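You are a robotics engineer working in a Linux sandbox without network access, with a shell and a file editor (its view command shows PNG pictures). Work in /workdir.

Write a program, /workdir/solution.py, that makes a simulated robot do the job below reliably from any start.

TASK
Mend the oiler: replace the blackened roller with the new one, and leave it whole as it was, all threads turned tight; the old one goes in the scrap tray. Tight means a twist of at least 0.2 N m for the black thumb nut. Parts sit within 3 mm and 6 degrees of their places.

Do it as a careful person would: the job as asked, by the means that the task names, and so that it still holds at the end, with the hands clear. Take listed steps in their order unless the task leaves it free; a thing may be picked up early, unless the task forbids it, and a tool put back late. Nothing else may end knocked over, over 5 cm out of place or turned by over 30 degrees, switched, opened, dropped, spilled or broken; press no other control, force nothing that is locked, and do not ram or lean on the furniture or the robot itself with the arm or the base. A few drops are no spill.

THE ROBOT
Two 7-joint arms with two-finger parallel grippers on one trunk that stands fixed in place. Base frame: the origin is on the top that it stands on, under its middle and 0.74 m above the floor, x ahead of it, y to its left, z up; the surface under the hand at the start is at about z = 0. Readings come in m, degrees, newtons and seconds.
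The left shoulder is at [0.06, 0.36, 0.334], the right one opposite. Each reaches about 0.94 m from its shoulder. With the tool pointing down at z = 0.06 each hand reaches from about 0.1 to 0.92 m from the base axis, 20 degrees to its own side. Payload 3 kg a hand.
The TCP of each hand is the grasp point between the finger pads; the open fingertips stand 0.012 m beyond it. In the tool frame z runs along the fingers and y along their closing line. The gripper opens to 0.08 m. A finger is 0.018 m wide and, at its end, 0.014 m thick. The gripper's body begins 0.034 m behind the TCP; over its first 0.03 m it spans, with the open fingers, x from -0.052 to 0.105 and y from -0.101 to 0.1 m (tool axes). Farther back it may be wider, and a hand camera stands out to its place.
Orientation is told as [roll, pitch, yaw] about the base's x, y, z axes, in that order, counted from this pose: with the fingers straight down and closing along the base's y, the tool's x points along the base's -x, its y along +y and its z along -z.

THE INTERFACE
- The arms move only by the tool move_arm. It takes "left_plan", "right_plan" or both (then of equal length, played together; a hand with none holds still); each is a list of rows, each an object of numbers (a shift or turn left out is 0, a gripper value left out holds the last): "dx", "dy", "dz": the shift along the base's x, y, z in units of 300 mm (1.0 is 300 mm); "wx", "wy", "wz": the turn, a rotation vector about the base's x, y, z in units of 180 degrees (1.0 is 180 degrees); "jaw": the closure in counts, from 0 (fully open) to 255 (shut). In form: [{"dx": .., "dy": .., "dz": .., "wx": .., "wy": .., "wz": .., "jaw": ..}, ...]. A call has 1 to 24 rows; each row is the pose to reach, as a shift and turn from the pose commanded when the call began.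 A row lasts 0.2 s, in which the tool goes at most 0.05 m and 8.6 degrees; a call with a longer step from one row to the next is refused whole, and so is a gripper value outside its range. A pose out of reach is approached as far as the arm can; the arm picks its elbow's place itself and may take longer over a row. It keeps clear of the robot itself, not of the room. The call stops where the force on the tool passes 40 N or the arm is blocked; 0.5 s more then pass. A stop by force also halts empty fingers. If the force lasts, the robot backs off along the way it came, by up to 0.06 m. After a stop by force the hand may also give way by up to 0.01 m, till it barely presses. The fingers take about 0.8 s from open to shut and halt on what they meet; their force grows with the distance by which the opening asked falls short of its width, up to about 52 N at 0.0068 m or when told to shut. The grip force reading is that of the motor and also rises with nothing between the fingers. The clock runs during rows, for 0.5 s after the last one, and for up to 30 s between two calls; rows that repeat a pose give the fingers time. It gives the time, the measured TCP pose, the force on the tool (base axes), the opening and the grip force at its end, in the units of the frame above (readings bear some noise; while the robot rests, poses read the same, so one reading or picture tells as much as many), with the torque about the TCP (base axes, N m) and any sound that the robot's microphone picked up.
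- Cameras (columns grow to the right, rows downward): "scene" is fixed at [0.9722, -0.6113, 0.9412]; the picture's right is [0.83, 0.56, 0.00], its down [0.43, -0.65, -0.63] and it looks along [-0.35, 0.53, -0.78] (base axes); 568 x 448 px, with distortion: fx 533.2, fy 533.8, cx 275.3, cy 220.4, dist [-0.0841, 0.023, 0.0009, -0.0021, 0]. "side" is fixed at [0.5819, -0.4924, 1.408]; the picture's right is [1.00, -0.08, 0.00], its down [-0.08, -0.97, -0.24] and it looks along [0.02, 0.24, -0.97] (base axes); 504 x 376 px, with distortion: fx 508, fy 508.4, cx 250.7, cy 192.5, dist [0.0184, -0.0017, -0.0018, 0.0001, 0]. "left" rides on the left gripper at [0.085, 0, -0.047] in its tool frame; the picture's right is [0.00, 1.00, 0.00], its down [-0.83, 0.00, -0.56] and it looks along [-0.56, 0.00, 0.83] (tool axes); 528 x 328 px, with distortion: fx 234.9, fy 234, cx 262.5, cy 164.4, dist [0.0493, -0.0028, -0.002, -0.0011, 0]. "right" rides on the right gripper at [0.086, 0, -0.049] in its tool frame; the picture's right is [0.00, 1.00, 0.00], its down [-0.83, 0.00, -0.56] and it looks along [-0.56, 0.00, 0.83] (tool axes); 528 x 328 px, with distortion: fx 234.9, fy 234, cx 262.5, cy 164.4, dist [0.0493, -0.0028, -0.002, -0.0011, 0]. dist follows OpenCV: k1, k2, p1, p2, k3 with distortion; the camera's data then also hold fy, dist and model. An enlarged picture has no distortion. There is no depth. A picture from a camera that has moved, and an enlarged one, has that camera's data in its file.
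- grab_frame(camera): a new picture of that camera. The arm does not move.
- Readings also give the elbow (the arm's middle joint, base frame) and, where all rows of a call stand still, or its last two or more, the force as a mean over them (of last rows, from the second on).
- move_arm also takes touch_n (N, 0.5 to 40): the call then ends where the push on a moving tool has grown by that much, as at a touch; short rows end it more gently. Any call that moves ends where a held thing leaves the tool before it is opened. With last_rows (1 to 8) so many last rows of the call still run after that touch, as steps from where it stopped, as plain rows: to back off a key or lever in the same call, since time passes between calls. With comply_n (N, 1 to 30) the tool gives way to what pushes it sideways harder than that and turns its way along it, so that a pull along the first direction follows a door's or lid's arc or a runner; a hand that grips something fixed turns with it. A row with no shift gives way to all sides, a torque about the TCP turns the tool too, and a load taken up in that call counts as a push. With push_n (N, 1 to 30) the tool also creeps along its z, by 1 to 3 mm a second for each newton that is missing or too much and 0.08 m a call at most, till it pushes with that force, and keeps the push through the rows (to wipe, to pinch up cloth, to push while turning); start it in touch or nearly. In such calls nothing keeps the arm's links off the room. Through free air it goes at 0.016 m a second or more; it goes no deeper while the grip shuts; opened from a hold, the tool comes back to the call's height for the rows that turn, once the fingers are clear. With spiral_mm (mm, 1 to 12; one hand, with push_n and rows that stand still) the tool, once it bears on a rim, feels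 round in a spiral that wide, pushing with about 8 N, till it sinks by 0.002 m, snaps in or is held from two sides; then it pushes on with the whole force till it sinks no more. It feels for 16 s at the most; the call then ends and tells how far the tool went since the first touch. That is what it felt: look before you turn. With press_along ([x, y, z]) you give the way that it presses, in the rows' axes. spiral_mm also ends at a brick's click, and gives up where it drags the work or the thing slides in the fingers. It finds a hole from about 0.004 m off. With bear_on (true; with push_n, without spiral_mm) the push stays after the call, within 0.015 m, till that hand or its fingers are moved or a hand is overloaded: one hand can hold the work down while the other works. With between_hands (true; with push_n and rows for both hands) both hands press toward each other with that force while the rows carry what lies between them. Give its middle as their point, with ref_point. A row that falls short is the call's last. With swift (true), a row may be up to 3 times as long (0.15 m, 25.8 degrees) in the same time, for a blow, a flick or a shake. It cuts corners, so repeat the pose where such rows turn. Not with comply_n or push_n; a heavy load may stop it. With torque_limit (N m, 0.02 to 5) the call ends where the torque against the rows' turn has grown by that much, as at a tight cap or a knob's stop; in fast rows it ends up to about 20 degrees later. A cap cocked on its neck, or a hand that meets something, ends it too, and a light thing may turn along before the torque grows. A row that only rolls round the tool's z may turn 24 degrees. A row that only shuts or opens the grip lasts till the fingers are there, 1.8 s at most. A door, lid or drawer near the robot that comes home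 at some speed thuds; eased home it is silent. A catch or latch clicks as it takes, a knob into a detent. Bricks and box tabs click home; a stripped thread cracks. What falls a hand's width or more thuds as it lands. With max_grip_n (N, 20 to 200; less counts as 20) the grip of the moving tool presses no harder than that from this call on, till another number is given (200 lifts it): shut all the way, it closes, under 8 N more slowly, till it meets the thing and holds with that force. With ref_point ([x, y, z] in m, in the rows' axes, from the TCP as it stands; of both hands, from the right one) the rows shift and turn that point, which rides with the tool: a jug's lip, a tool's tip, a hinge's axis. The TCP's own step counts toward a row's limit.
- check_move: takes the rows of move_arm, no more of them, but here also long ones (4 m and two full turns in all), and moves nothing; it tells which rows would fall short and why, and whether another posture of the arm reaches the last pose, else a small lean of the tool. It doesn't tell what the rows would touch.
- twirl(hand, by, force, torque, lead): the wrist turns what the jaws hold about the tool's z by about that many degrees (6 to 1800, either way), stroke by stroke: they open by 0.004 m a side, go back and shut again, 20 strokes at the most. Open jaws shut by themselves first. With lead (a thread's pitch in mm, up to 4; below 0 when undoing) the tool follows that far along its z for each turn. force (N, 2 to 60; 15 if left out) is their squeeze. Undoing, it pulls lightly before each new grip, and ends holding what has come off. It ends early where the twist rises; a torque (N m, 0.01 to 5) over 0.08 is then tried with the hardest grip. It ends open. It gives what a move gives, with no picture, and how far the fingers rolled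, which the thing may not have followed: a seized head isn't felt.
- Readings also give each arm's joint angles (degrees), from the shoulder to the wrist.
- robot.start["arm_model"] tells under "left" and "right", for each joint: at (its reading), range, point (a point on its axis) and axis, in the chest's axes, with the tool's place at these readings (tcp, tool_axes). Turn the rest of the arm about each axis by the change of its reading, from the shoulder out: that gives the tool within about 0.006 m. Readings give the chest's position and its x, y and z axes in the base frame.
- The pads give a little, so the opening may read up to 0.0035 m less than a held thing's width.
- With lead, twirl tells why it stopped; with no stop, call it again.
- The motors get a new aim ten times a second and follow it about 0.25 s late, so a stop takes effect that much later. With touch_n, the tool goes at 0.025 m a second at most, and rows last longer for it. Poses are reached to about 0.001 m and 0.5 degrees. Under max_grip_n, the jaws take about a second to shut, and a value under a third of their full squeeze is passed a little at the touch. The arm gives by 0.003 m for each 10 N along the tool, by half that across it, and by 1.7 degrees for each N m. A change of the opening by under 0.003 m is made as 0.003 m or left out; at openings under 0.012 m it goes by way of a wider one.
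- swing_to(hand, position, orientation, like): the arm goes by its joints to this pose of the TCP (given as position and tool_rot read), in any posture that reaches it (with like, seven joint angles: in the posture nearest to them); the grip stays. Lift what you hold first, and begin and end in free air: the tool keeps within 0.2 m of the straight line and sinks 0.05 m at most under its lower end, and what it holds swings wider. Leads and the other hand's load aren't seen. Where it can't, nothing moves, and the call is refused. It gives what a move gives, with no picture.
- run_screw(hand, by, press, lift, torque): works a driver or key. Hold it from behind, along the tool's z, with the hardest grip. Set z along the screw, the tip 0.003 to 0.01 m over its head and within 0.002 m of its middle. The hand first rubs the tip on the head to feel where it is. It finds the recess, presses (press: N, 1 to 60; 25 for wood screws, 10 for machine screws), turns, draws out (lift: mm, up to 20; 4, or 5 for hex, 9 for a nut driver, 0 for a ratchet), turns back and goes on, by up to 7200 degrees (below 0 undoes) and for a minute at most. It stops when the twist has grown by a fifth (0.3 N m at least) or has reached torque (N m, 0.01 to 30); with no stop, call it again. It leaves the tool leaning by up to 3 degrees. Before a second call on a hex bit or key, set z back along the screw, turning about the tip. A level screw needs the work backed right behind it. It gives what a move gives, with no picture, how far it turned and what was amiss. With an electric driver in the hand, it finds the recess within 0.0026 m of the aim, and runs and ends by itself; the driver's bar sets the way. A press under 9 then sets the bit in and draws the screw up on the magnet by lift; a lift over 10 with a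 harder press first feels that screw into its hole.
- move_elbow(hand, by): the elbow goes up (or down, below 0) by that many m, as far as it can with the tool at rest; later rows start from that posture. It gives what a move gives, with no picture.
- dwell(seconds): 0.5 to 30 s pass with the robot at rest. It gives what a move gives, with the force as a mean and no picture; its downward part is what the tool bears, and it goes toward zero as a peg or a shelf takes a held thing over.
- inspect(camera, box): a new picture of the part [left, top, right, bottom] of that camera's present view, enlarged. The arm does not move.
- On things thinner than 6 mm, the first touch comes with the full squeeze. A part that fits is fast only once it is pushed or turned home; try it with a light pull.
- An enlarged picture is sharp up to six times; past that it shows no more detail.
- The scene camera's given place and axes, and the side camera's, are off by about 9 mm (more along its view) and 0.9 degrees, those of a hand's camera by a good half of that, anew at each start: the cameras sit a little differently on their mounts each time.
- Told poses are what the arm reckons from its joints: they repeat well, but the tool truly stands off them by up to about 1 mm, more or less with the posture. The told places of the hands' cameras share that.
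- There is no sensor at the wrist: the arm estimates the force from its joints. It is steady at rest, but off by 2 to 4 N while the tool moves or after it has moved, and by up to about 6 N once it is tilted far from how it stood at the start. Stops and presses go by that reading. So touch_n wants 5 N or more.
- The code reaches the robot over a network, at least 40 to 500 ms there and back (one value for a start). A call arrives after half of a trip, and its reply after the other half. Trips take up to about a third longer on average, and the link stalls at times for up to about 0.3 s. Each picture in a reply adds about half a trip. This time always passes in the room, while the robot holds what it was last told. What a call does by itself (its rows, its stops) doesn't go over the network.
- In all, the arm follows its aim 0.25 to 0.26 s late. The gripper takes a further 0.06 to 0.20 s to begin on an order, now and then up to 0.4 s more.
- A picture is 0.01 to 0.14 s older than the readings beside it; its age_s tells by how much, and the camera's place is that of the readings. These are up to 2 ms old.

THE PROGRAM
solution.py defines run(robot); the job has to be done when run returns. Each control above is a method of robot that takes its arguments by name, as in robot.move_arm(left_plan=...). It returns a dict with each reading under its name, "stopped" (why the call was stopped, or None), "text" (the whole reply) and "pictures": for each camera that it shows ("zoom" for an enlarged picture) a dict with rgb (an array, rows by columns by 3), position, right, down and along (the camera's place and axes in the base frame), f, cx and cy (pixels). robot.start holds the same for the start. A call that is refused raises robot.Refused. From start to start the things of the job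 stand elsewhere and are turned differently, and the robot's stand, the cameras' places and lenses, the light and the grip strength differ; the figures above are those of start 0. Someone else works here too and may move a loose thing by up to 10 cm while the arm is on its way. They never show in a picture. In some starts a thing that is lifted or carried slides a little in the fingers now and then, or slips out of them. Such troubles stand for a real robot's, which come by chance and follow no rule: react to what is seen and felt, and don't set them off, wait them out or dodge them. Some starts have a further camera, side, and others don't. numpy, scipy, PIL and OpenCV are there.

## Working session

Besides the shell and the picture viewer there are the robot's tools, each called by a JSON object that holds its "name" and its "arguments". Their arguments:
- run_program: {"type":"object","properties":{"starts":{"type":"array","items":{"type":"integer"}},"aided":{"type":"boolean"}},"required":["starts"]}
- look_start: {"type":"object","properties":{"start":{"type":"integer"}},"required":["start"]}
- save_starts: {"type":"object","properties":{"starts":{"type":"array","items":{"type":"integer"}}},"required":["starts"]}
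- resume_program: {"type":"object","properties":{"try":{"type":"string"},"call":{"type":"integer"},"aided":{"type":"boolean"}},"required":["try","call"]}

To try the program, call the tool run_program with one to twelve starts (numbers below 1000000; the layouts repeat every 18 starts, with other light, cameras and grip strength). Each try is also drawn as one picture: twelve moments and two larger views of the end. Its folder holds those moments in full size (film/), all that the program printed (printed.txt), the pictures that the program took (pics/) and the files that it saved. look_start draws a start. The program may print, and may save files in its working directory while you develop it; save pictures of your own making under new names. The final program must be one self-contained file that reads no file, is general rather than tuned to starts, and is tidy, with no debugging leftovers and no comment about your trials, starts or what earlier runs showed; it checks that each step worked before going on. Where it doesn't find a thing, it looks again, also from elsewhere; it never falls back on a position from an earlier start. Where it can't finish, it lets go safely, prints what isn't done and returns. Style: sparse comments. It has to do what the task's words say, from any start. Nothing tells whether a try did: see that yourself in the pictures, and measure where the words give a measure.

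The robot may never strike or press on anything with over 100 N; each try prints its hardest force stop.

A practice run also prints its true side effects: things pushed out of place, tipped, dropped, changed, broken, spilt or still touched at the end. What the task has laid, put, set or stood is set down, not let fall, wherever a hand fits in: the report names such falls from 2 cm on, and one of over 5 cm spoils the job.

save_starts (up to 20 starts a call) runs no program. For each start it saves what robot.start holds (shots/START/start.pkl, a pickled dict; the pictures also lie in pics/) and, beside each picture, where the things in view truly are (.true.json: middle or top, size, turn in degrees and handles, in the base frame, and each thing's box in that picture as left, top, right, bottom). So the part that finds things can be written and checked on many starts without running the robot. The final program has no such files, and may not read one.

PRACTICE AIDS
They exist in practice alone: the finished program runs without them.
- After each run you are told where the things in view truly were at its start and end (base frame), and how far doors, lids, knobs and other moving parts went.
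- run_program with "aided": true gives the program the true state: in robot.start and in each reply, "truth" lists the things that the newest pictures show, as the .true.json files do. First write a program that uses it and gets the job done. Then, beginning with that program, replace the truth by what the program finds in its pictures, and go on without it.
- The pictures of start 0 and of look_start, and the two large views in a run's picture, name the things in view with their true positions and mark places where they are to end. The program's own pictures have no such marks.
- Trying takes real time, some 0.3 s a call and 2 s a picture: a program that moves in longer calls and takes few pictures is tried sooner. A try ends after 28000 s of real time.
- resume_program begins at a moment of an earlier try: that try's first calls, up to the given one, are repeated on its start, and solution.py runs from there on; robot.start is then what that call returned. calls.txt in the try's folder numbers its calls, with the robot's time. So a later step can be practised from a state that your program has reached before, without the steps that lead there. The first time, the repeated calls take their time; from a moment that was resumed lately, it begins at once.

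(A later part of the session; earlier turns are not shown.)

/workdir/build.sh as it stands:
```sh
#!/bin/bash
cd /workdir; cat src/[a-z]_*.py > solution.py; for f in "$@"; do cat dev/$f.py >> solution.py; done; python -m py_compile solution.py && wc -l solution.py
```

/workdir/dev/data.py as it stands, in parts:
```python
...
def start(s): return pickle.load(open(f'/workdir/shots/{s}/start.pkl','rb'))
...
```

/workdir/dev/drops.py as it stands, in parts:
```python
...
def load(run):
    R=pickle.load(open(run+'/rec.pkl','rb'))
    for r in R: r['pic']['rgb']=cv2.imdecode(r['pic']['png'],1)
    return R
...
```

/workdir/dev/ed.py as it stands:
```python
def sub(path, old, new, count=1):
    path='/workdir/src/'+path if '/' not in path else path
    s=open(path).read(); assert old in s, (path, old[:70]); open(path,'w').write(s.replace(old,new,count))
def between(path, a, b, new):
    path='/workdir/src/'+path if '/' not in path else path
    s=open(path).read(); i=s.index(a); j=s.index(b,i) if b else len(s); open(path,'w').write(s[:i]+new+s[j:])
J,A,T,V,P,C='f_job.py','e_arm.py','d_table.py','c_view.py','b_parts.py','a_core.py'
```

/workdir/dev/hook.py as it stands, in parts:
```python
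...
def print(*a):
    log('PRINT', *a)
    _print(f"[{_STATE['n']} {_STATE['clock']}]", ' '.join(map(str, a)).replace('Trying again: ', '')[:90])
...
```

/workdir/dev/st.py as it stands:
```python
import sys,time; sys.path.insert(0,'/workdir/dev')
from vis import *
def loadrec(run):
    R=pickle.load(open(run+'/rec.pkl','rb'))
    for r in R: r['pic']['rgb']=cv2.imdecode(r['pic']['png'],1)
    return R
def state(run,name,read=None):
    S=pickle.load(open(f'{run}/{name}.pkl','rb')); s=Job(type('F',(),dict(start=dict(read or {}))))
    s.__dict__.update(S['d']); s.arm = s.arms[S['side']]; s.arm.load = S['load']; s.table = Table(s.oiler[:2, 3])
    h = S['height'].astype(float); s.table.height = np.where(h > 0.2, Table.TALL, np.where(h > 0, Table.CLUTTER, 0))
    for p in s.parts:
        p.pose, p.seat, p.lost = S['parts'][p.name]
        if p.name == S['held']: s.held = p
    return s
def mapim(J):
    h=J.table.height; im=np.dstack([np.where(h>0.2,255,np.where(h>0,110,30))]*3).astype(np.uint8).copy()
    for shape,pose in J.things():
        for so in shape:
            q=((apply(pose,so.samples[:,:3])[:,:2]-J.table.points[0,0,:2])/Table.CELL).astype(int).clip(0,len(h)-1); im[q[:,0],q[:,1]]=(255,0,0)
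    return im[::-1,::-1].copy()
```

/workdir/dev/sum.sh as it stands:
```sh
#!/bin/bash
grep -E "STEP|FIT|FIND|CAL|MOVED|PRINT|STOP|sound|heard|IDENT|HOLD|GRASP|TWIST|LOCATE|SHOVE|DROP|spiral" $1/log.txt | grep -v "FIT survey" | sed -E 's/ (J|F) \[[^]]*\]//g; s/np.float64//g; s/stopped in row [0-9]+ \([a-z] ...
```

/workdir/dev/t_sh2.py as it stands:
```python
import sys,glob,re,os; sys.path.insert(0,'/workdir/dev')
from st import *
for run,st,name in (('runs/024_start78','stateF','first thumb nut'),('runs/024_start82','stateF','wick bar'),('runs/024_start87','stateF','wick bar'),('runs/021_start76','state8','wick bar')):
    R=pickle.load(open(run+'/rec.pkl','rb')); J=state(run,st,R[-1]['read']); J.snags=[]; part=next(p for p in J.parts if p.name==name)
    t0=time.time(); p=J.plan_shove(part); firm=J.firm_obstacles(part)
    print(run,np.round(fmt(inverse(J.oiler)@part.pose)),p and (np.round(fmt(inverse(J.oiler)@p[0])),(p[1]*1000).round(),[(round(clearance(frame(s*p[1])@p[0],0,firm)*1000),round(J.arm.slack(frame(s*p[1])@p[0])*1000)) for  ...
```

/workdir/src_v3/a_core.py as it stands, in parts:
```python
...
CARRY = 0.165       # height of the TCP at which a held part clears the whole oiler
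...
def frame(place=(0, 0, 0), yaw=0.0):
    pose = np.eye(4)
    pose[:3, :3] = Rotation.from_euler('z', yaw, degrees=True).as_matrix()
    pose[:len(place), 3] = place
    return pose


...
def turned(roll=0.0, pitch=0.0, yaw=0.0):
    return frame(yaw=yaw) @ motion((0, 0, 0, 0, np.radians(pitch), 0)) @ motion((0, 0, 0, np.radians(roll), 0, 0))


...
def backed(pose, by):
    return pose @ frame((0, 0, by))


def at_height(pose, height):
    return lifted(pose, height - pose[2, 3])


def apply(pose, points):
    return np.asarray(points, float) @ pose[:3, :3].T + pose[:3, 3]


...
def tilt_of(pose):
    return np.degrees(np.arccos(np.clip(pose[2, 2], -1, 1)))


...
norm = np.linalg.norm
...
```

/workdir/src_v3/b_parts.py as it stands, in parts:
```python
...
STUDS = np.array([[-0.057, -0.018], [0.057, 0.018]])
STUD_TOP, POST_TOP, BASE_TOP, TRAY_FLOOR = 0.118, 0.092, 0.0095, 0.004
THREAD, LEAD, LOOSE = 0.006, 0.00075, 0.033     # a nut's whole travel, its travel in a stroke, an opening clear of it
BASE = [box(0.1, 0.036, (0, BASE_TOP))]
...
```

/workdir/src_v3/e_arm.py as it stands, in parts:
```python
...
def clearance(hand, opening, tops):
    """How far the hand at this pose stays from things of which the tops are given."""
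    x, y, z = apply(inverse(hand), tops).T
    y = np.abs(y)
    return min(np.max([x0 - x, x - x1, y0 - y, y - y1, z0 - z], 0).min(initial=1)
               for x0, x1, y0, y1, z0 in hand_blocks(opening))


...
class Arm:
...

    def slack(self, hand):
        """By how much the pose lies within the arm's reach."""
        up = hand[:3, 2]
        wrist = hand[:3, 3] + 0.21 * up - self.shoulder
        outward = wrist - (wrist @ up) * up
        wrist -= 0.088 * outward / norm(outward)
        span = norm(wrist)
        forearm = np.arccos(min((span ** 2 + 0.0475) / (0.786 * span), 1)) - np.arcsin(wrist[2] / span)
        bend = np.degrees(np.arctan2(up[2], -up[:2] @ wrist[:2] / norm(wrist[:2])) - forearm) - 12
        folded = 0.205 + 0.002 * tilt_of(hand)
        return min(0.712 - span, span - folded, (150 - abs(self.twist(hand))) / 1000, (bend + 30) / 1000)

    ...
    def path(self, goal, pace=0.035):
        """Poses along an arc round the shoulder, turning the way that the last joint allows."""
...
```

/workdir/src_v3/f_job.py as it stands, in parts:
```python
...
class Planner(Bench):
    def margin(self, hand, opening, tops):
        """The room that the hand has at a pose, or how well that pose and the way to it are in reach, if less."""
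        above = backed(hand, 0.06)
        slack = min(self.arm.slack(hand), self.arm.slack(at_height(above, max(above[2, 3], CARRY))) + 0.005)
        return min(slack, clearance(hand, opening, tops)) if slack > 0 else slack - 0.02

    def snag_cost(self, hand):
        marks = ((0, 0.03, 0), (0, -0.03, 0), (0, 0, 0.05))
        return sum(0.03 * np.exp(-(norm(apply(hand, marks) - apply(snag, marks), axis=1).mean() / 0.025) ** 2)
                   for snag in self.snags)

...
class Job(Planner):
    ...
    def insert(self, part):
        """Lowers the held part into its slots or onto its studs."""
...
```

View /workdir/runs/028_start109/film.png

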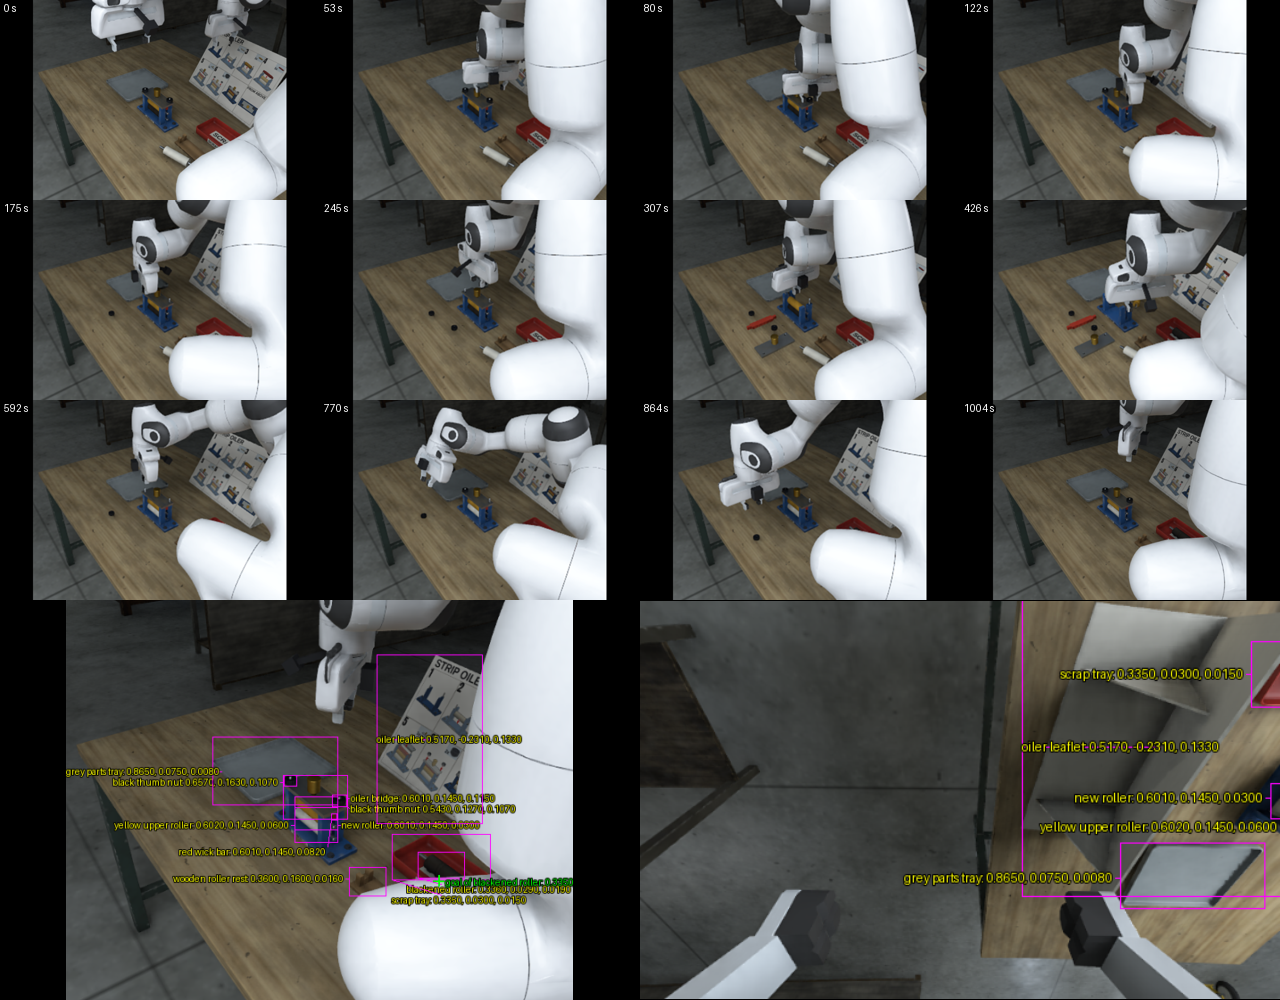

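```bash
cd /workdir; grep -E "forearm on" runs/0*/log.txt | grep -v 028_ | sed -E 's/ F \[[^]]*\]//' | cut -c1-220; cat > /tmp/t1.py <<'E'
import sys; sys.path.insert(0,'/workdir/dev')
from st import *
S=pickle.load(open(sorted(glob.glob('shots/*/start.pkl'))[0],'rb'))
M=S['arm_model']['left']; print(list(M.keys()) if isinstance(M,dict) else M)
js=M['joints'] if 'joints' in M else None
def fk(q):
    T=np.eye(4); pts=[]
    for j,a in zip(js,q):
        p=np.array(j['point']); pts.append(apply(T,p)+(0,0,0.334))
        R=np.eye(4); R[:3,:3]=Rotation.from_rotvec(np.radians(a-j['at'])*np.array(j['axis'])).as_matrix(); T=T@frame(p)@R@frame(-p)
    return np.array(pts+[apply(T,M['tcp'])+(0,0,0.334)])
print(fk([59,82,-66,89,53,56,81]).round(3))
E
sed -i 's/^from st import \*/from st import *\nimport glob/' /tmp/t1.py; python /tmp/t1.py
```

```text
runs/021_start80/log.txt:199 473.2 put_in>park>set_down>lower [0.5964, -0.3379, 0.0738] [0.5, -37.5, -56.4] Tz -0.12 op 0.0288 39.8 J [-96, -69, 118, 131, 68, 20, 33] STOP stopped in row 2 (right hand): the arm was block
['at', 'range', 'point', 'axis', 'slides', 'tcp', 'tool_axes']Traceback (most recent call last):
  File "/tmp/t1.py", line 13, in <module>
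    print(fk([59,82,-66,89,53,56,81]).round(3))
          ~~^^^^^^^^^^^^^^^^^^^^^^^^^
  File "/tmp/t1.py", line 9, in fk
    for j,a in zip(js,q):
               ~~~^^^^^^
TypeError: 'NoneType' object is not iterable
```

```bash
cd /workdir; cat > dev/fk.py <<'E'
import sys,glob; sys.path.insert(0,'/workdir/dev')
from st import *
_S=pickle.load(open(sorted(glob.glob('/workdir/shots/*/start.pkl'))[0],'rb'))
def fk(side,q):
    M=_S['arm_model'][side]; T=np.eye(4); pts=[]
    for at,p,ax,a in zip(M['at'],np.array(M['point']),np.array(M['axis']),q):
        pts.append(apply(T,p)+(0,0,0.334))
        R=np.eye(4); R[:3,:3]=Rotation.from_rotvec(np.radians(a-at)*ax).as_matrix(); T=T@frame(p)@R@frame(-p)
    return np.array(pts+[apply(T,M['tcp'])+(0,0,0.334)])
if __name__=='__main__':
    print(fk('left',[59,82,-66,89,53,56,81]).round(3)[3:]); print(fk('right',[-96,-69,118,131,68,20,33]).round(3)[3:])
E
python dev/fk.py
```

```text
[[0.288 0.127 0.345]
 [0.644 0.212 0.203]
 [0.644 0.212 0.203]
 [0.733 0.277 0.118]
 [0.735 0.321 0.028]]
[[ 0.165 -0.06   0.411]
 [ 0.454 -0.211  0.192]
 [ 0.454 -0.211  0.192]
 [ 0.564 -0.285  0.153]
 [ 0.6   -0.335  0.074]]
```

```bash
cd /workdir; python - <<'E'
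import sys; sys.path.insert(0,'dev')
from ed import *
between(A,"    def slack(","        span = norm(wrist)",'''    def wrist(self, hand):
        up = hand[:3, 2]
        flange = hand[:3, 3] + 0.21 * up
        outward = flange - self.shoulder - ((flange - self.shoulder) @ up) * up
        return flange - 0.088 * outward / norm(outward)

    def slack(self, hand):
        """By how much the pose lies within the arm's reach."""
        up, wrist = hand[:3, 2], self.wrist(hand) - self.shoulder
''')
between(J,"    def margin(","    def snag_cost(",'''    def margin(self, hand, opening, tops):
        """The room that hand and wrist have at a pose, or how well that pose and the way to it are in reach, if less."""
        above = backed(hand, 0.06)
        slack = min(self.arm.slack(hand), self.arm.slack(at_height(above, max(above[2, 3], CARRY))) + 0.005)
        wrist = norm(apply(self.oiler, PEAKS) - self.arm.wrist(hand), axis=1).min() - 0.08 - 0.001 * tilt_of(hand)
        return min(slack, wrist, clearance(hand, opening, tops)) if slack > 0 else slack - 0.02

''')
sub(P,"THREAD, LEAD","PEAKS = [(0, 0, 0.138), (*STUDS[0], STUD_TOP), (*STUDS[1], STUD_TOP)]\nTHREAD, LEAD")
E
cat > /tmp/t1.py <<'E'
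import sys; sys.path.insert(0,'/workdir/dev')
from st import *
for run,st,p,r in (('runs/028_start109','state11',(0.7328, 0.3204, 0.025),(-2.6, -26.3, 93.8)),('runs/021_start80','state7',(0.5964, -0.3379, 0.0738),(0.5, -37.5, -56.4))):
    J=state(run,st); h=frame(p)@turned(*r); print(J.arm.wrist(h).round(3), J.margin(h,0,np.zeros((0,3))))
E
python /tmp/t1.py; ./build.sh hook
```

```text
[0.644 0.247 0.222] 0.007831542480908865
[ 0.447 -0.273  0.233] 0.02966875483217667
1525 solution.py
```

```bash
cd /workdir; python - <<'E'
import sys; sys.path.insert(0,'dev')
from ed import *
sub(J,"- 0.08 - 0.001 * tilt_of(hand)","- 0.075 - 0.002 * tilt_of(hand)")
E
python /tmp/t1.py; python dev/t_sh2.py; ./build.sh hook
```

```text
[0.644 0.247 0.222] 0.006856056044161125
[ 0.447 -0.273  0.233] 0.015324436471377698
runs/024_start78 [   9.   68.   12.  -80.  -84. -117.] (array([ 54.,  77.,  21.,   0., -15., -69.]), array([-75.,   0.,   0.]), [(0, 5), (-1, 3), (6, 1)], 7) 54
runs/024_start82 [-17.  55.   0.   0.   0. 171.] (array([66., 67., 18.,  0., 23., 59.]), array([-50.,   0.,   0.]), [(0, 86), (6, 84), (0, 81)], 3) 21
runs/024_start87 [-12. -51.   0.   0.   0.  -2.] (array([ 73., -65.,  20.,  -0., -25.,  87.]), array([-75.,  -0.,   0.]), [(6, 53), (8, 48), (11, 44)], 5) 5
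runs/021_start76 [ -25.  -52.    0.    0.    0. -176.] (array([ 68., -57.,  19.,  -0.,  36., -70.]), array([-50.,  -4.,  -0.]), [(4, 21), (7, 20), (8, 20)], 4) 10
1525 solution.py
```

{"name": "run_program", "arguments": {"starts": [117,118,119,120,121,122,123,124,125], "aided": true}}

```text
start 117: the program ran to its end; ended at 789 s after 407 calls; force stops 0; side effects: none; picture: runs/029_start117/film.png
truly, at the start (base frame, m): new roller middle [0.575, -0.063, 0.015], turned 143.0 degrees; yellow upper roller middle [0.5, -0.145, 0.06], turned 0.0 degrees; red wick bar middle [0.5, -0.145, 0.082], turned 0.0 degrees; oiler bridge middle [0.5, -0.145, 0.115], turned 0.0 degrees; black thumb nut middle [0.443, -0.163, 0.107], turned 0.0 degrees; black thumb nut middle [0.557, -0.127, 0.107], turned 0.0 degrees; blackened roller middle [0.5, -0.145, 0.03], turned 0.0 degrees; scrap tray top [0.765, -0.03, 0.004], turned 0.0 degrees; oiler leaflet middle [0.518, 0.227, 0.133], turned 11.0 degrees; scrap tray middle [0.765, -0.03, 0.015], turned 0.0 degrees
truly, at the end (base frame, m): new roller middle [0.5, -0.145, 0.03], turned 0.0 degrees; yellow upper roller middle [0.5, -0.145, 0.06], turned 0.0 degrees; red wick bar middle [0.501, -0.145, 0.082], turned 0.0 degrees; oiler bridge middle [0.501, -0.145, 0.115], turned 0.0 degrees; black thumb nut middle [0.443, -0.163, 0.107], turned 44.0 degrees; black thumb nut middle [0.557, -0.127, 0.107], turned 81.0 degrees; blackened roller middle [0.765, -0.029, 0.019], turned 0.0 degrees; scrap tray top [0.765, -0.03, 0.004], turned 0.0 degrees; grey parts tray middle [0.235, -0.075, 0.008], turned 0.0 degrees; wooden roller rest middle [0.74, -0.16, 0.016], turned 0.0 degrees;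 oiler leaflet middle [0.518, 0.227, 0.133], turned 11.0 degrees
end 407 788.8

start 118: the program ran to its end; ended at 709 s after 382 calls; force stops 0; side effects: none; picture: runs/029_start118/film.png
truly, at the start (base frame, m): new roller middle [0.608, -0.248, 0.015], turned -175.0 degrees; yellow upper roller middle [0.5, -0.145, 0.06], turned 0.0 degrees; red wick bar middle [0.5, -0.145, 0.082], turned 0.0 degrees; oiler bridge middle [0.5, -0.145, 0.115], turned 0.0 degrees; black thumb nut middle [0.443, -0.163, 0.107], turned 0.0 degrees; black thumb nut middle [0.557, -0.127, 0.107], turned 0.0 degrees; blackened roller middle [0.5, -0.145, 0.03], turned 0.0 degrees; scrap tray top [0.765, -0.03, 0.004], turned 0.0 degrees; oiler leaflet middle [0.422, 0.22, 0.133], turned 14.0 degrees; scrap tray middle [0.765, -0.03, 0.015], turned 0.0 degrees; wooden roller rest middle [0.74, -0.16, 0.016], turned 0.0 degrees
truly, at the end (base frame, m): new roller middle [0.5, -0.145, 0.03], turned 180.0 degrees; yellow upper roller middle [0.5, -0.144, 0.06], turned 0.0 degrees; oiler bridge middle [0.5, -0.146, 0.115], turned 0.0 degrees; black thumb nut middle [0.443, -0.163, 0.107], turned 68.0 degrees; black thumb nut middle [0.557, -0.127, 0.107], turned 81.0 degrees; blackened roller middle [0.764, -0.029, 0.019], turned 0.0 degrees; scrap tray top [0.765, -0.03, 0.004], turned 0.0 degrees; grey parts tray middle [0.235, -0.075, 0.008], turned 0.0 degrees; wooden roller rest middle [0.74, -0.16, 0.016], turned 0.0 degrees; oiler leaflet middle [0.422, 0.22, 0.133], turned 14.0 degrees
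[166 352.0] the yellow roller is no longer seen in its place
end 382 709.0

start 119: the program ran to its end; ended at 706 s after 367 calls; force stops 0; side effects: none; picture: runs/029_start119/film.png
truly, at the start (base frame, m): new roller middle [0.727, -0.219, 0.015], turned 24.0 degrees; yellow upper roller middle [0.45, -0.145, 0.06], turned 0.0 degrees; oiler bridge middle [0.45, -0.145, 0.115], turned 0.0 degrees; black thumb nut middle [0.393, -0.163, 0.107], turned 0.0 degrees; black thumb nut middle [0.507, -0.127, 0.107], turned 0.0 degrees; blackened roller middle [0.45, -0.145, 0.03], turned 0.0 degrees; scrap tray top [0.715, -0.03, 0.004], turned 0.0 degrees; oiler leaflet middle [0.333, 0.175, 0.133], turned 2.0 degrees; scrap tray middle [0.715, -0.03, 0.015], turned 0.0 degrees
truly, at the end (base frame, m): new roller middle [0.451, -0.145, 0.03], turned 0.0 degrees; yellow upper roller middle [0.45, -0.145, 0.06], turned 0.0 degrees; oiler bridge middle [0.449, -0.144, 0.115], turned 0.0 degrees; black thumb nut middle [0.393, -0.163, 0.107], turned -82.0 degrees; black thumb nut middle [0.507, -0.127, 0.107], turned -42.0 degrees; blackened roller middle [0.715, -0.028, 0.019], turned 0.0 degrees; scrap tray top [0.715, -0.03, 0.004], turned 0.0 degrees; grey parts tray middle [0.185, -0.075, 0.008], turned 0.0 degrees; oiler leaflet middle [0.333, 0.175, 0.133], turned 2.0 degrees; wooden roller rest middle [0.722, -0.153, 0.016], turned -3.0 degrees
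end 367 706.4

start 120: the program ran to its end; ended at 600 s after 282 calls; force stops 0; side effects: none; picture: runs/029_start120/film.png
truly, at the start (base frame, m): new roller middle [0.818, -0.334, 0.015], turned -119.0 degrees; yellow upper roller middle [0.6, -0.145, 0.06], turned 0.0 degrees; red wick bar middle [0.6, -0.145, 0.082], turned 0.0 degrees; oiler bridge middle [0.6, -0.145, 0.115], turned 0.0 degrees; black thumb nut middle [0.543, -0.163, 0.107], turned 0.0 degrees; black thumb nut middle [0.657, -0.127, 0.107], turned 0.0 degrees; blackened roller middle [0.6, -0.145, 0.03], turned 0.0 degrees; scrap tray top [0.865, -0.03, 0.004], turned 0.0 degrees; oiler leaflet middle [0.672, 0.222, 0.133], turned -20.0 degrees; grey parts tray middle [0.335, -0.075, 0.008], turned 0.0 degrees; wooden roller rest middle [0.741, -0.294, 0.016], turned 14.0 degrees
truly, at the end (base frame, m): new roller middle [0.6, -0.145, 0.03], turned 180.0 degrees; yellow upper roller middle [0.6, -0.145, 0.06], turned 0.0 degrees; red wick bar middle [0.566, 0.006, 0.015], turned 25.0 degrees; oiler bridge middle [0.481, -0.31, 0.023], turned -45.0 degrees; black thumb nut middle [0.585, -0.28, 0.007], turned -83.0 degrees; black thumb nut middle [0.51, -0.02, 0.007], turned -48.0 degrees; blackened roller middle [0.857, -0.029, 0.019], turned 0.0 degrees; scrap tray top [0.865, -0.03, 0.004], turned 0.0 degrees; wooden roller rest middle [0.741, -0.294, 0.016], turned 14.0 degrees; grey parts tray middle [0.335, -0.075, 0.008], turned 0.0 degrees; scrap tray middle [0.865, -0.03, 0.015], turned 0.0 degrees; oiler leaflet middle [0.672, 0.222, 0.133], turned -20.0 degrees
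[102 244.8] the part slipped out of the fingers
[270 571.7] the part slipped out of the fingers
[280 585.5] Stopped, as the wick bar cannot be gripped as it lies. Not done: put in the wick bar, put 
end 282 599.6

start 121: the program ran to its end; ended at 907 s after 448 calls; force stops 0; side effects: none; picture: runs/029_start121/film.png
truly, at the start (base frame, m): new roller middle [0.632, -0.064, 0.015], turned 31.0 degrees; yellow upper roller middle [0.6, -0.145, 0.06], turned 0.0 degrees; red wick bar middle [0.6, -0.145, 0.082], turned 0.0 degrees; oiler bridge middle [0.6, -0.145, 0.115], turned 0.0 degrees; black thumb nut middle [0.543, -0.163, 0.107], turned 0.0 degrees; black thumb nut middle [0.657, -0.127, 0.107], turned 0.0 degrees; blackened roller middle [0.6, -0.145, 0.03], turned 0.0 degrees; scrap tray top [0.865, -0.03, 0.004], turned 0.0 degrees; oiler leaflet middle [0.674, 0.2, 0.133], turned -1.0 degrees
truly, at the end (base frame, m): new roller middle [0.601, -0.145, 0.03], turned 0.0 degrees; yellow upper roller middle [0.6, -0.145, 0.06], turned 0.0 degrees; red wick bar middle [0.6, -0.145, 0.082], turned 0.0 degrees; oiler bridge middle [0.601, -0.145, 0.115], turned 0.0 degrees; black thumb nut middle [0.543, -0.163, 0.107], turned -83.0 degrees; black thumb nut middle [0.657, -0.127, 0.107], turned -11.0 degrees; blackened roller middle [0.855, -0.028, 0.019], turned -180.0 degrees; scrap tray top [0.865, -0.03, 0.004], turned 0.0 degrees; grey parts tray middle [0.335, -0.075, 0.008], turned 0.0 degrees; wooden roller rest middle [0.84, -0.16, 0.016], turned 0.0 degrees; oiler leaflet middle [0.674, 0.2, 0.133], turned -1.0 degrees
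end 448 907.1

start 122: the program ran to its end; ended at 683 s after 353 calls; force stops 0; side effects: none; picture: runs/029_start122/film.png
truly, at the start (base frame, m): new roller middle [0.578, 0.226, 0.015], turned -126.0 degrees; yellow upper roller middle [0.495, 0.15, 0.06], turned 90.0 degrees; red wick bar middle [0.495, 0.15, 0.082], turned 90.0 degrees; oiler bridge middle [0.495, 0.15, 0.115], turned 90.0 degrees; black thumb nut middle [0.513, 0.093, 0.107], turned 90.0 degrees; black thumb nut middle [0.477, 0.207, 0.107], turned 90.0 degrees; blackened roller middle [0.495, 0.15, 0.03], turned 90.0 degrees; scrap tray top [0.38, 0.415, 0.004], turned 90.0 degrees; wooden roller rest middle [0.51, 0.39, 0.016], turned 90.0 degrees; scrap tray middle [0.38, 0.415, 0.015], turned 90.0 degrees; grey parts tray middle [0.425, -0.115, 0.008], turned 90.0 degrees
truly, at the end (base frame, m): new roller middle [0.495, 0.15, 0.03], turned -90.0 degrees; yellow upper roller middle [0.495, 0.15, 0.06], turned 90.0 degrees; red wick bar middle [0.495, 0.15, 0.082], turned 90.0 degrees; oiler bridge middle [0.495, 0.151, 0.115], turned 90.0 degrees; black thumb nut middle [0.513, 0.093, 0.107], turned -135.0 degrees; black thumb nut middle [0.477, 0.207, 0.107], turned -20.0 degrees; blackened roller middle [0.38, 0.415, 0.019], turned 90.0 degrees; scrap tray top [0.38, 0.415, 0.004], turned 90.0 degrees; grey parts tray middle [0.425, -0.115, 0.008], turned 90.0 degrees; oiler leaflet middle [0.166, 0.026, 0.133], turned 92.0 degrees; wooden roller rest middle [0.51, 0.39, 0.016], turned 90.0 degrees
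end 353 683.1

start 123: the program ran to its end; ended at 863 s after 404 calls; force stops 0; side effects: none; picture: runs/029_start123/film.png
truly, at the start (base frame, m): new roller middle [0.619, -0.24, 0.015], turned -37.0 degrees; yellow upper roller middle [0.6, -0.145, 0.06], turned 0.0 degrees; red wick bar middle [0.6, -0.145, 0.082], turned 0.0 degrees; oiler bridge middle [0.6, -0.145, 0.115], turned 0.0 degrees; black thumb nut middle [0.543, -0.163, 0.107], turned 0.0 degrees; black thumb nut middle [0.657, -0.127, 0.107], turned 0.0 degrees; blackened roller middle [0.6, -0.145, 0.03], turned 0.0 degrees; scrap tray top [0.798, -0.058, 0.004], turned -175.0 degrees; oiler leaflet middle [0.657, 0.238, 0.133], turned 4.0 degrees; grey parts tray middle [0.335, -0.075, 0.008], turned 0.0 degrees; scrap tray middle [0.798, -0.058, 0.015], turned -175.0 degrees
truly, at the end (base frame, m): new roller middle [0.601, -0.145, 0.03], turned -180.0 degrees; yellow upper roller middle [0.599, -0.145, 0.06], turned 0.0 degrees; oiler bridge middle [0.601, -0.145, 0.115], turned 0.0 degrees; black thumb nut middle [0.543, -0.163, 0.107], turned 71.0 degrees; black thumb nut middle [0.657, -0.127, 0.107], turned 80.0 degrees; blackened roller middle [0.797, -0.058, 0.019], turned -174.0 degrees; scrap tray top [0.798, -0.058, 0.004], turned -175.0 degrees; grey parts tray middle [0.335, -0.075, 0.008], turned 0.0 degrees; scrap tray middle [0.798, -0.058, 0.015], turned -175.0 degrees; wooden roller rest middle [0.84, -0.16, 0.016], turned 0.0 degrees
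[226 493.6] the fingers missed the bridge
end 404 862.9

start 124: the program ran to its end; ended at 830 s after 364 calls; force stops 0; side effects: none; picture: runs/029_start124/film.png
truly, at the start (base frame, m): new roller middle [0.606, -0.243, 0.015], turned -17.0 degrees; yellow upper roller middle [0.5, -0.145, 0.06], turned 0.0 degrees; oiler bridge middle [0.5, -0.145, 0.115], turned 0.0 degrees; black thumb nut middle [0.443, -0.163, 0.107], turned 0.0 degrees; black thumb nut middle [0.557, -0.127, 0.107], turned 0.0 degrees; blackened roller middle [0.5, -0.145, 0.03], turned 0.0 degrees; scrap tray top [0.765, -0.03, 0.004], turned 0.0 degrees; oiler leaflet middle [0.517, 0.198, 0.133], turned -8.0 degrees
truly, at the end (base frame, m): new roller middle [0.5, -0.145, 0.03], turned -180.0 degrees; yellow upper roller middle [0.5, -0.145, 0.06], turned 0.0 degrees; oiler bridge middle [0.499, -0.145, 0.115], turned -1.0 degrees; black thumb nut middle [0.443, -0.163, 0.107], turned 69.0 degrees; black thumb nut middle [0.557, -0.127, 0.107], turned -105.0 degrees; blackened roller middle [0.765, -0.029, 0.019], turned 0.0 degrees; scrap tray top [0.765, -0.03, 0.004], turned 0.0 degrees; grey parts tray middle [0.235, -0.075, 0.008], turned 0.0 degrees; wooden roller rest middle [0.74, -0.16, 0.016], turned 0.0 degrees; oiler leaflet middle [0.517, 0.198, 0.133], turned -8.0 degrees
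end 364 829.6

start 125: the program ran to its end; ended at 751 s after 382 calls; force stops 0; side effects: none; picture: runs/029_start125/film.png
truly, at the start (base frame, m): new roller middle [0.774, -0.366, 0.015], turned -148.0 degrees; yellow upper roller middle [0.5, -0.145, 0.06], turned 0.0 degrees; oiler bridge middle [0.5, -0.145, 0.115], turned 0.0 degrees; black thumb nut middle [0.443, -0.163, 0.107], turned 0.0 degrees; black thumb nut middle [0.557, -0.127, 0.107], turned 0.0 degrees; blackened roller middle [0.5, -0.145, 0.03], turned 0.0 degrees; scrap tray top [0.765, -0.03, 0.004], turned 0.0 degrees; oiler leaflet middle [0.487, 0.228, 0.133], turned -17.0 degrees; scrap tray middle [0.765, -0.03, 0.015], turned 0.0 degrees
truly, at the end (base frame, m): new roller middle [0.501, -0.145, 0.03], turned 180.0 degrees; yellow upper roller middle [0.499, -0.144, 0.06], turned 0.0 degrees; oiler bridge middle [0.501, -0.145, 0.115], turned 0.0 degrees; black thumb nut middle [0.443, -0.163, 0.107], turned -54.0 degrees; black thumb nut middle [0.557, -0.127, 0.107], turned -12.0 degrees; blackened roller middle [0.765, -0.029, 0.019], turned 0.0 degrees; scrap tray top [0.765, -0.03, 0.004], turned 0.0 degrees; grey parts tray middle [0.235, -0.075, 0.008], turned 0.0 degrees; wooden roller rest middle [0.722, -0.216, 0.016], turned -3.0 degrees; oiler leaflet middle [0.487, 0.228, 0.133], turned -17.0 degrees
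end 382 751.1
```

```bash
cd /workdir; ls; ls dev src; wc -l src/*; dev/sum.sh runs/029_start120 | tail -40
```

```text
__pycache__
build.sh
dev
lib0.py
pics
runs
shots
solution.py
src
src_v1
src_v2
src_v3
start0
dev:
cal.pkl
cases.py
collect_body.py
data.py
drops.py
ed.py
fk.py
hook.py
inject.py
inject2.py
lib0.py
mont.py
r80.py
rs.py
show.py
st.py
sum.sh
t_bend.py
t_cal.py
t_col.py
t_dims.py
t_dims2.py
t_ex.py
t_find.py
t_held.py
t_lay.py
t_loc.py
t_map.py
t_map2.py
t_park.py
t_sh.py
t_sh2.py
t_six.py
t_soot.py
t_tight.py
t_x.py
v.py
vis.py
x_drops.py

src:
a_core.py
b_parts.py
c_view.py
d_table.py
e_arm.py
e_grips.py
f_job.py
  147 src/a_core.py
  120 src/b_parts.py
  243 src/c_view.py
   53 src/d_table.py
  179 src/e_arm.py
   55 src/e_grips.py
  629 src/f_job.py
 1426 total
   GRASP blackened roller [-40.0, 0.0, 18.0, 0.0, 15.0, 180.0] hand [414.0, -377.4, 18.0, 0.0, 15.0, -44.9]
   FIT confirm blackened roller 0.9 delta [0.5, 0.1, 0.0, 0.0, 0.0, 0.1] err [-0.1, -0.2, -0.0] 0.2 true [0.385, -0.349, 0.015] 0
   GRASP blackened roller [-40.0, -0.0, 18.0, 0.0, 15.0, 180.0] hand [413.6, -377.1, 18.0, 0.0, 15.0, -44.8]
   SHOVE blackened roller None
   FIT confirm blackened roller 0.88 delta [0.6, 0.1, 0.0, 0.0, 0.0, -0.2] err [0.5, -0.1, -0.0] -0.0 true [0.385, -0.349, 0.015] 0
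   FIND scrap tray [([865.6, -28.9, -0.3], 0.55)] err [0.6, 1.1, -0.3] 0.4 true [0.865, -0.03, 0.015] 0
LOCATE scrap tray call 196
   FIND scrap tray [([601.9, -143.6, 0.5], 0.32)] err [-264.2, -111.2, 0.5] 0.5 true [0.865, -0.03, 0.015] 0
   FIND scrap tray [([865.5, -28.7, -1.3], 0.54)] err [0.5, 1.3, -1.3] 0.2 true [0.865, -0.03, 0.015] 0
   FIND scrap tray []
   FIND scrap tray [([864.8, -28.7, 0.4], 0.67)] err [-0.2, 1.3, 0.4] 0.1 true [0.865, -0.03, 0.015] 0
   HOLD blackened roller [-0.1, -0.7, -0.5, 0.0, 0.1, 0.2] err [0.1, 0.6, -0.7] 0.5 true [0.832, -0.06, 0.188] 5
210 472.8 throw_out>scrap>set_down>lower [0.8162, -0.0299, 0.0284] [0.3, 15.4, -179.9] Tz -0.09 op 0.0293 47.0 STOP  touch
211 474.6 throw_out>scrap>set_down>lower [0.8168, -0.0291, 0.0264] [0.1, 16.5, 179.9] Tz 0.01 op 0.0293 47.7 STOP  touch
212 476.2 throw_out>scrap>set_down>lower [0.8183, -0.0283, 0.0246] [0.1, 17.6, 179.8] Tz 0.06 op 0.0293 46.9 STOP  touch
   FIT scrap blackened roller 0.77 delta [-0.8, -1.1, -4.0, 0.0, 0.0, -0.3] err [0.7, 0.4, -0.4] -0.4 true [0.857, -0.029, 0.019] 0
STEP 6 new roller put_in call 215
   GRASP new roller [-8.0, 0.0, 18.0, 0.0, 0.0, 0.0] hand [815.9, -341.9, 18.0, 0.0, 0.0, 60.3]
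   FIT confirm new roller 0.84 delta [-0.5, 1.3, 0.0, 0.0, 0.0, 0.1] err [-0.4, -0.7, -0.0] -0.6 true [0.818, -0.334, 0.015] 0
   GRASP new roller [-20.0, 0.0, 18.0, 0.0, 5.0, -0.0] hand [808.5, -352.1, 18.0, 0.0, 5.0, 60.4]
   FIT confirm new roller 0.84 delta [-0.1, 0.3, 0.0, 0.0, 0.0, 0.0] err [-0.5, -0.5, -0.0] -0.6 true [0.818, -0.334, 0.015] 0
   HOLD new roller [0.4, -0.3, -0.4, 0.0, 0.5, 0.4] err [0.2, 0.4, 0.1] -0.0 true [0.601, -0.146, 0.114] 0
   FIT seat_offset new roller 0.87 delta [-1.0, 0.0, 2.9, 0.0, 2.8, -0.2] err [0.4, 0.1, 2.9] -0.3 true [0.6, -0.145, 0.03] 0
STEP 7 yellow roller put_in call 237
   GRASP yellow roller [8.0, -0.0, 18.0, 0.0, 0.0, 180.0] hand [601.0, 5.3, 18.0, 0.0, 0.0, 89.7]
   FIT confirm yellow roller 0.82 delta [-0.4, -0.2, 0.0, 0.0, 0.0, 0.1] err [0.3, 0.9, 0.0] -0.2 true [0.6, 0.014, 0.015] 0
   GRASP yellow roller [8.0, -0.0, 18.0, 0.0, 0.0, 180.0] hand [600.9, 5.7, 18.0, 0.0, 0.0, 89.8]
   FIT confirm yellow roller 0.84 delta [0.3, 0.1, 0.0, 0.0, 0.0, 0.0] err [0.6, 1.0, -0.0] -0.2 true [0.6, 0.014, 0.015] 0
   HOLD yellow roller [-0.1, 0.1, -0.3, 0.0, 0.6, 0.1] err [0.4, 0.1, -0.6] 0.3 true [0.6, -0.145, 0.115] 0
   FIT seat_offset yellow roller 0.89 delta [0.6, -0.5, 0.8, 0.0, -1.5, 0.0] err [1.1, -0.4, 0.8] -0.0 true [0.6, -0.145, 0.06] 0
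STEP 8 wick bar put_in call 257
   GRASP wick bar [8.0, -0.0, 14.0, 0.0, 0.0, 180.0] hand [291.0, 135.9, 14.0, 0.0, 0.0, 164.3]
   FIT confirm wick bar 0.86 delta [0.3, -0.1, 0.0, 0.0, 0.0, 0.0] err [1.5, 0.4, -0.5] 0.4 true [0.282, 0.138, 0.008] 0
   GRASP wick bar [8.0, -0.0, 14.0, 0.0, 0.0, 180.0] hand [291.3, 135.8, 14.0, 0.0, 0.0, 164.4]
   FIT confirm wick bar 0.8 delta [-0.8, 0.1, 0.0, 0.0, 0.0, 0.0] err [0.7, 0.4, -0.5] 0.4 true [0.282, 0.138, 0.008] 0
270 571.7 put_in>insert>travel>go [0.6083, -0.1442, 0.1651] [0.3, 0.0, 179.8] Tz -0.04 op 0.0 36.1 STOP  the held thing left the tool
PRINT Trying again: the part slipped out of the fingers
LOCATE wick bar call 271
   IDENT wick bar 0.54 [565.7, -3.4, 40.6, 138.3, 1.6, 21.8] tilt 138 err [-4.5, 23.4, -5.8] -3.2 true [0.566, 0.006, 0.015] 90
PRINT Stopped, as the wick bar cannot be gripped as it lies. Not done: put in the wick bar, put in the bridge, fasten the second thumb nut, fasten the first thumb nut
```

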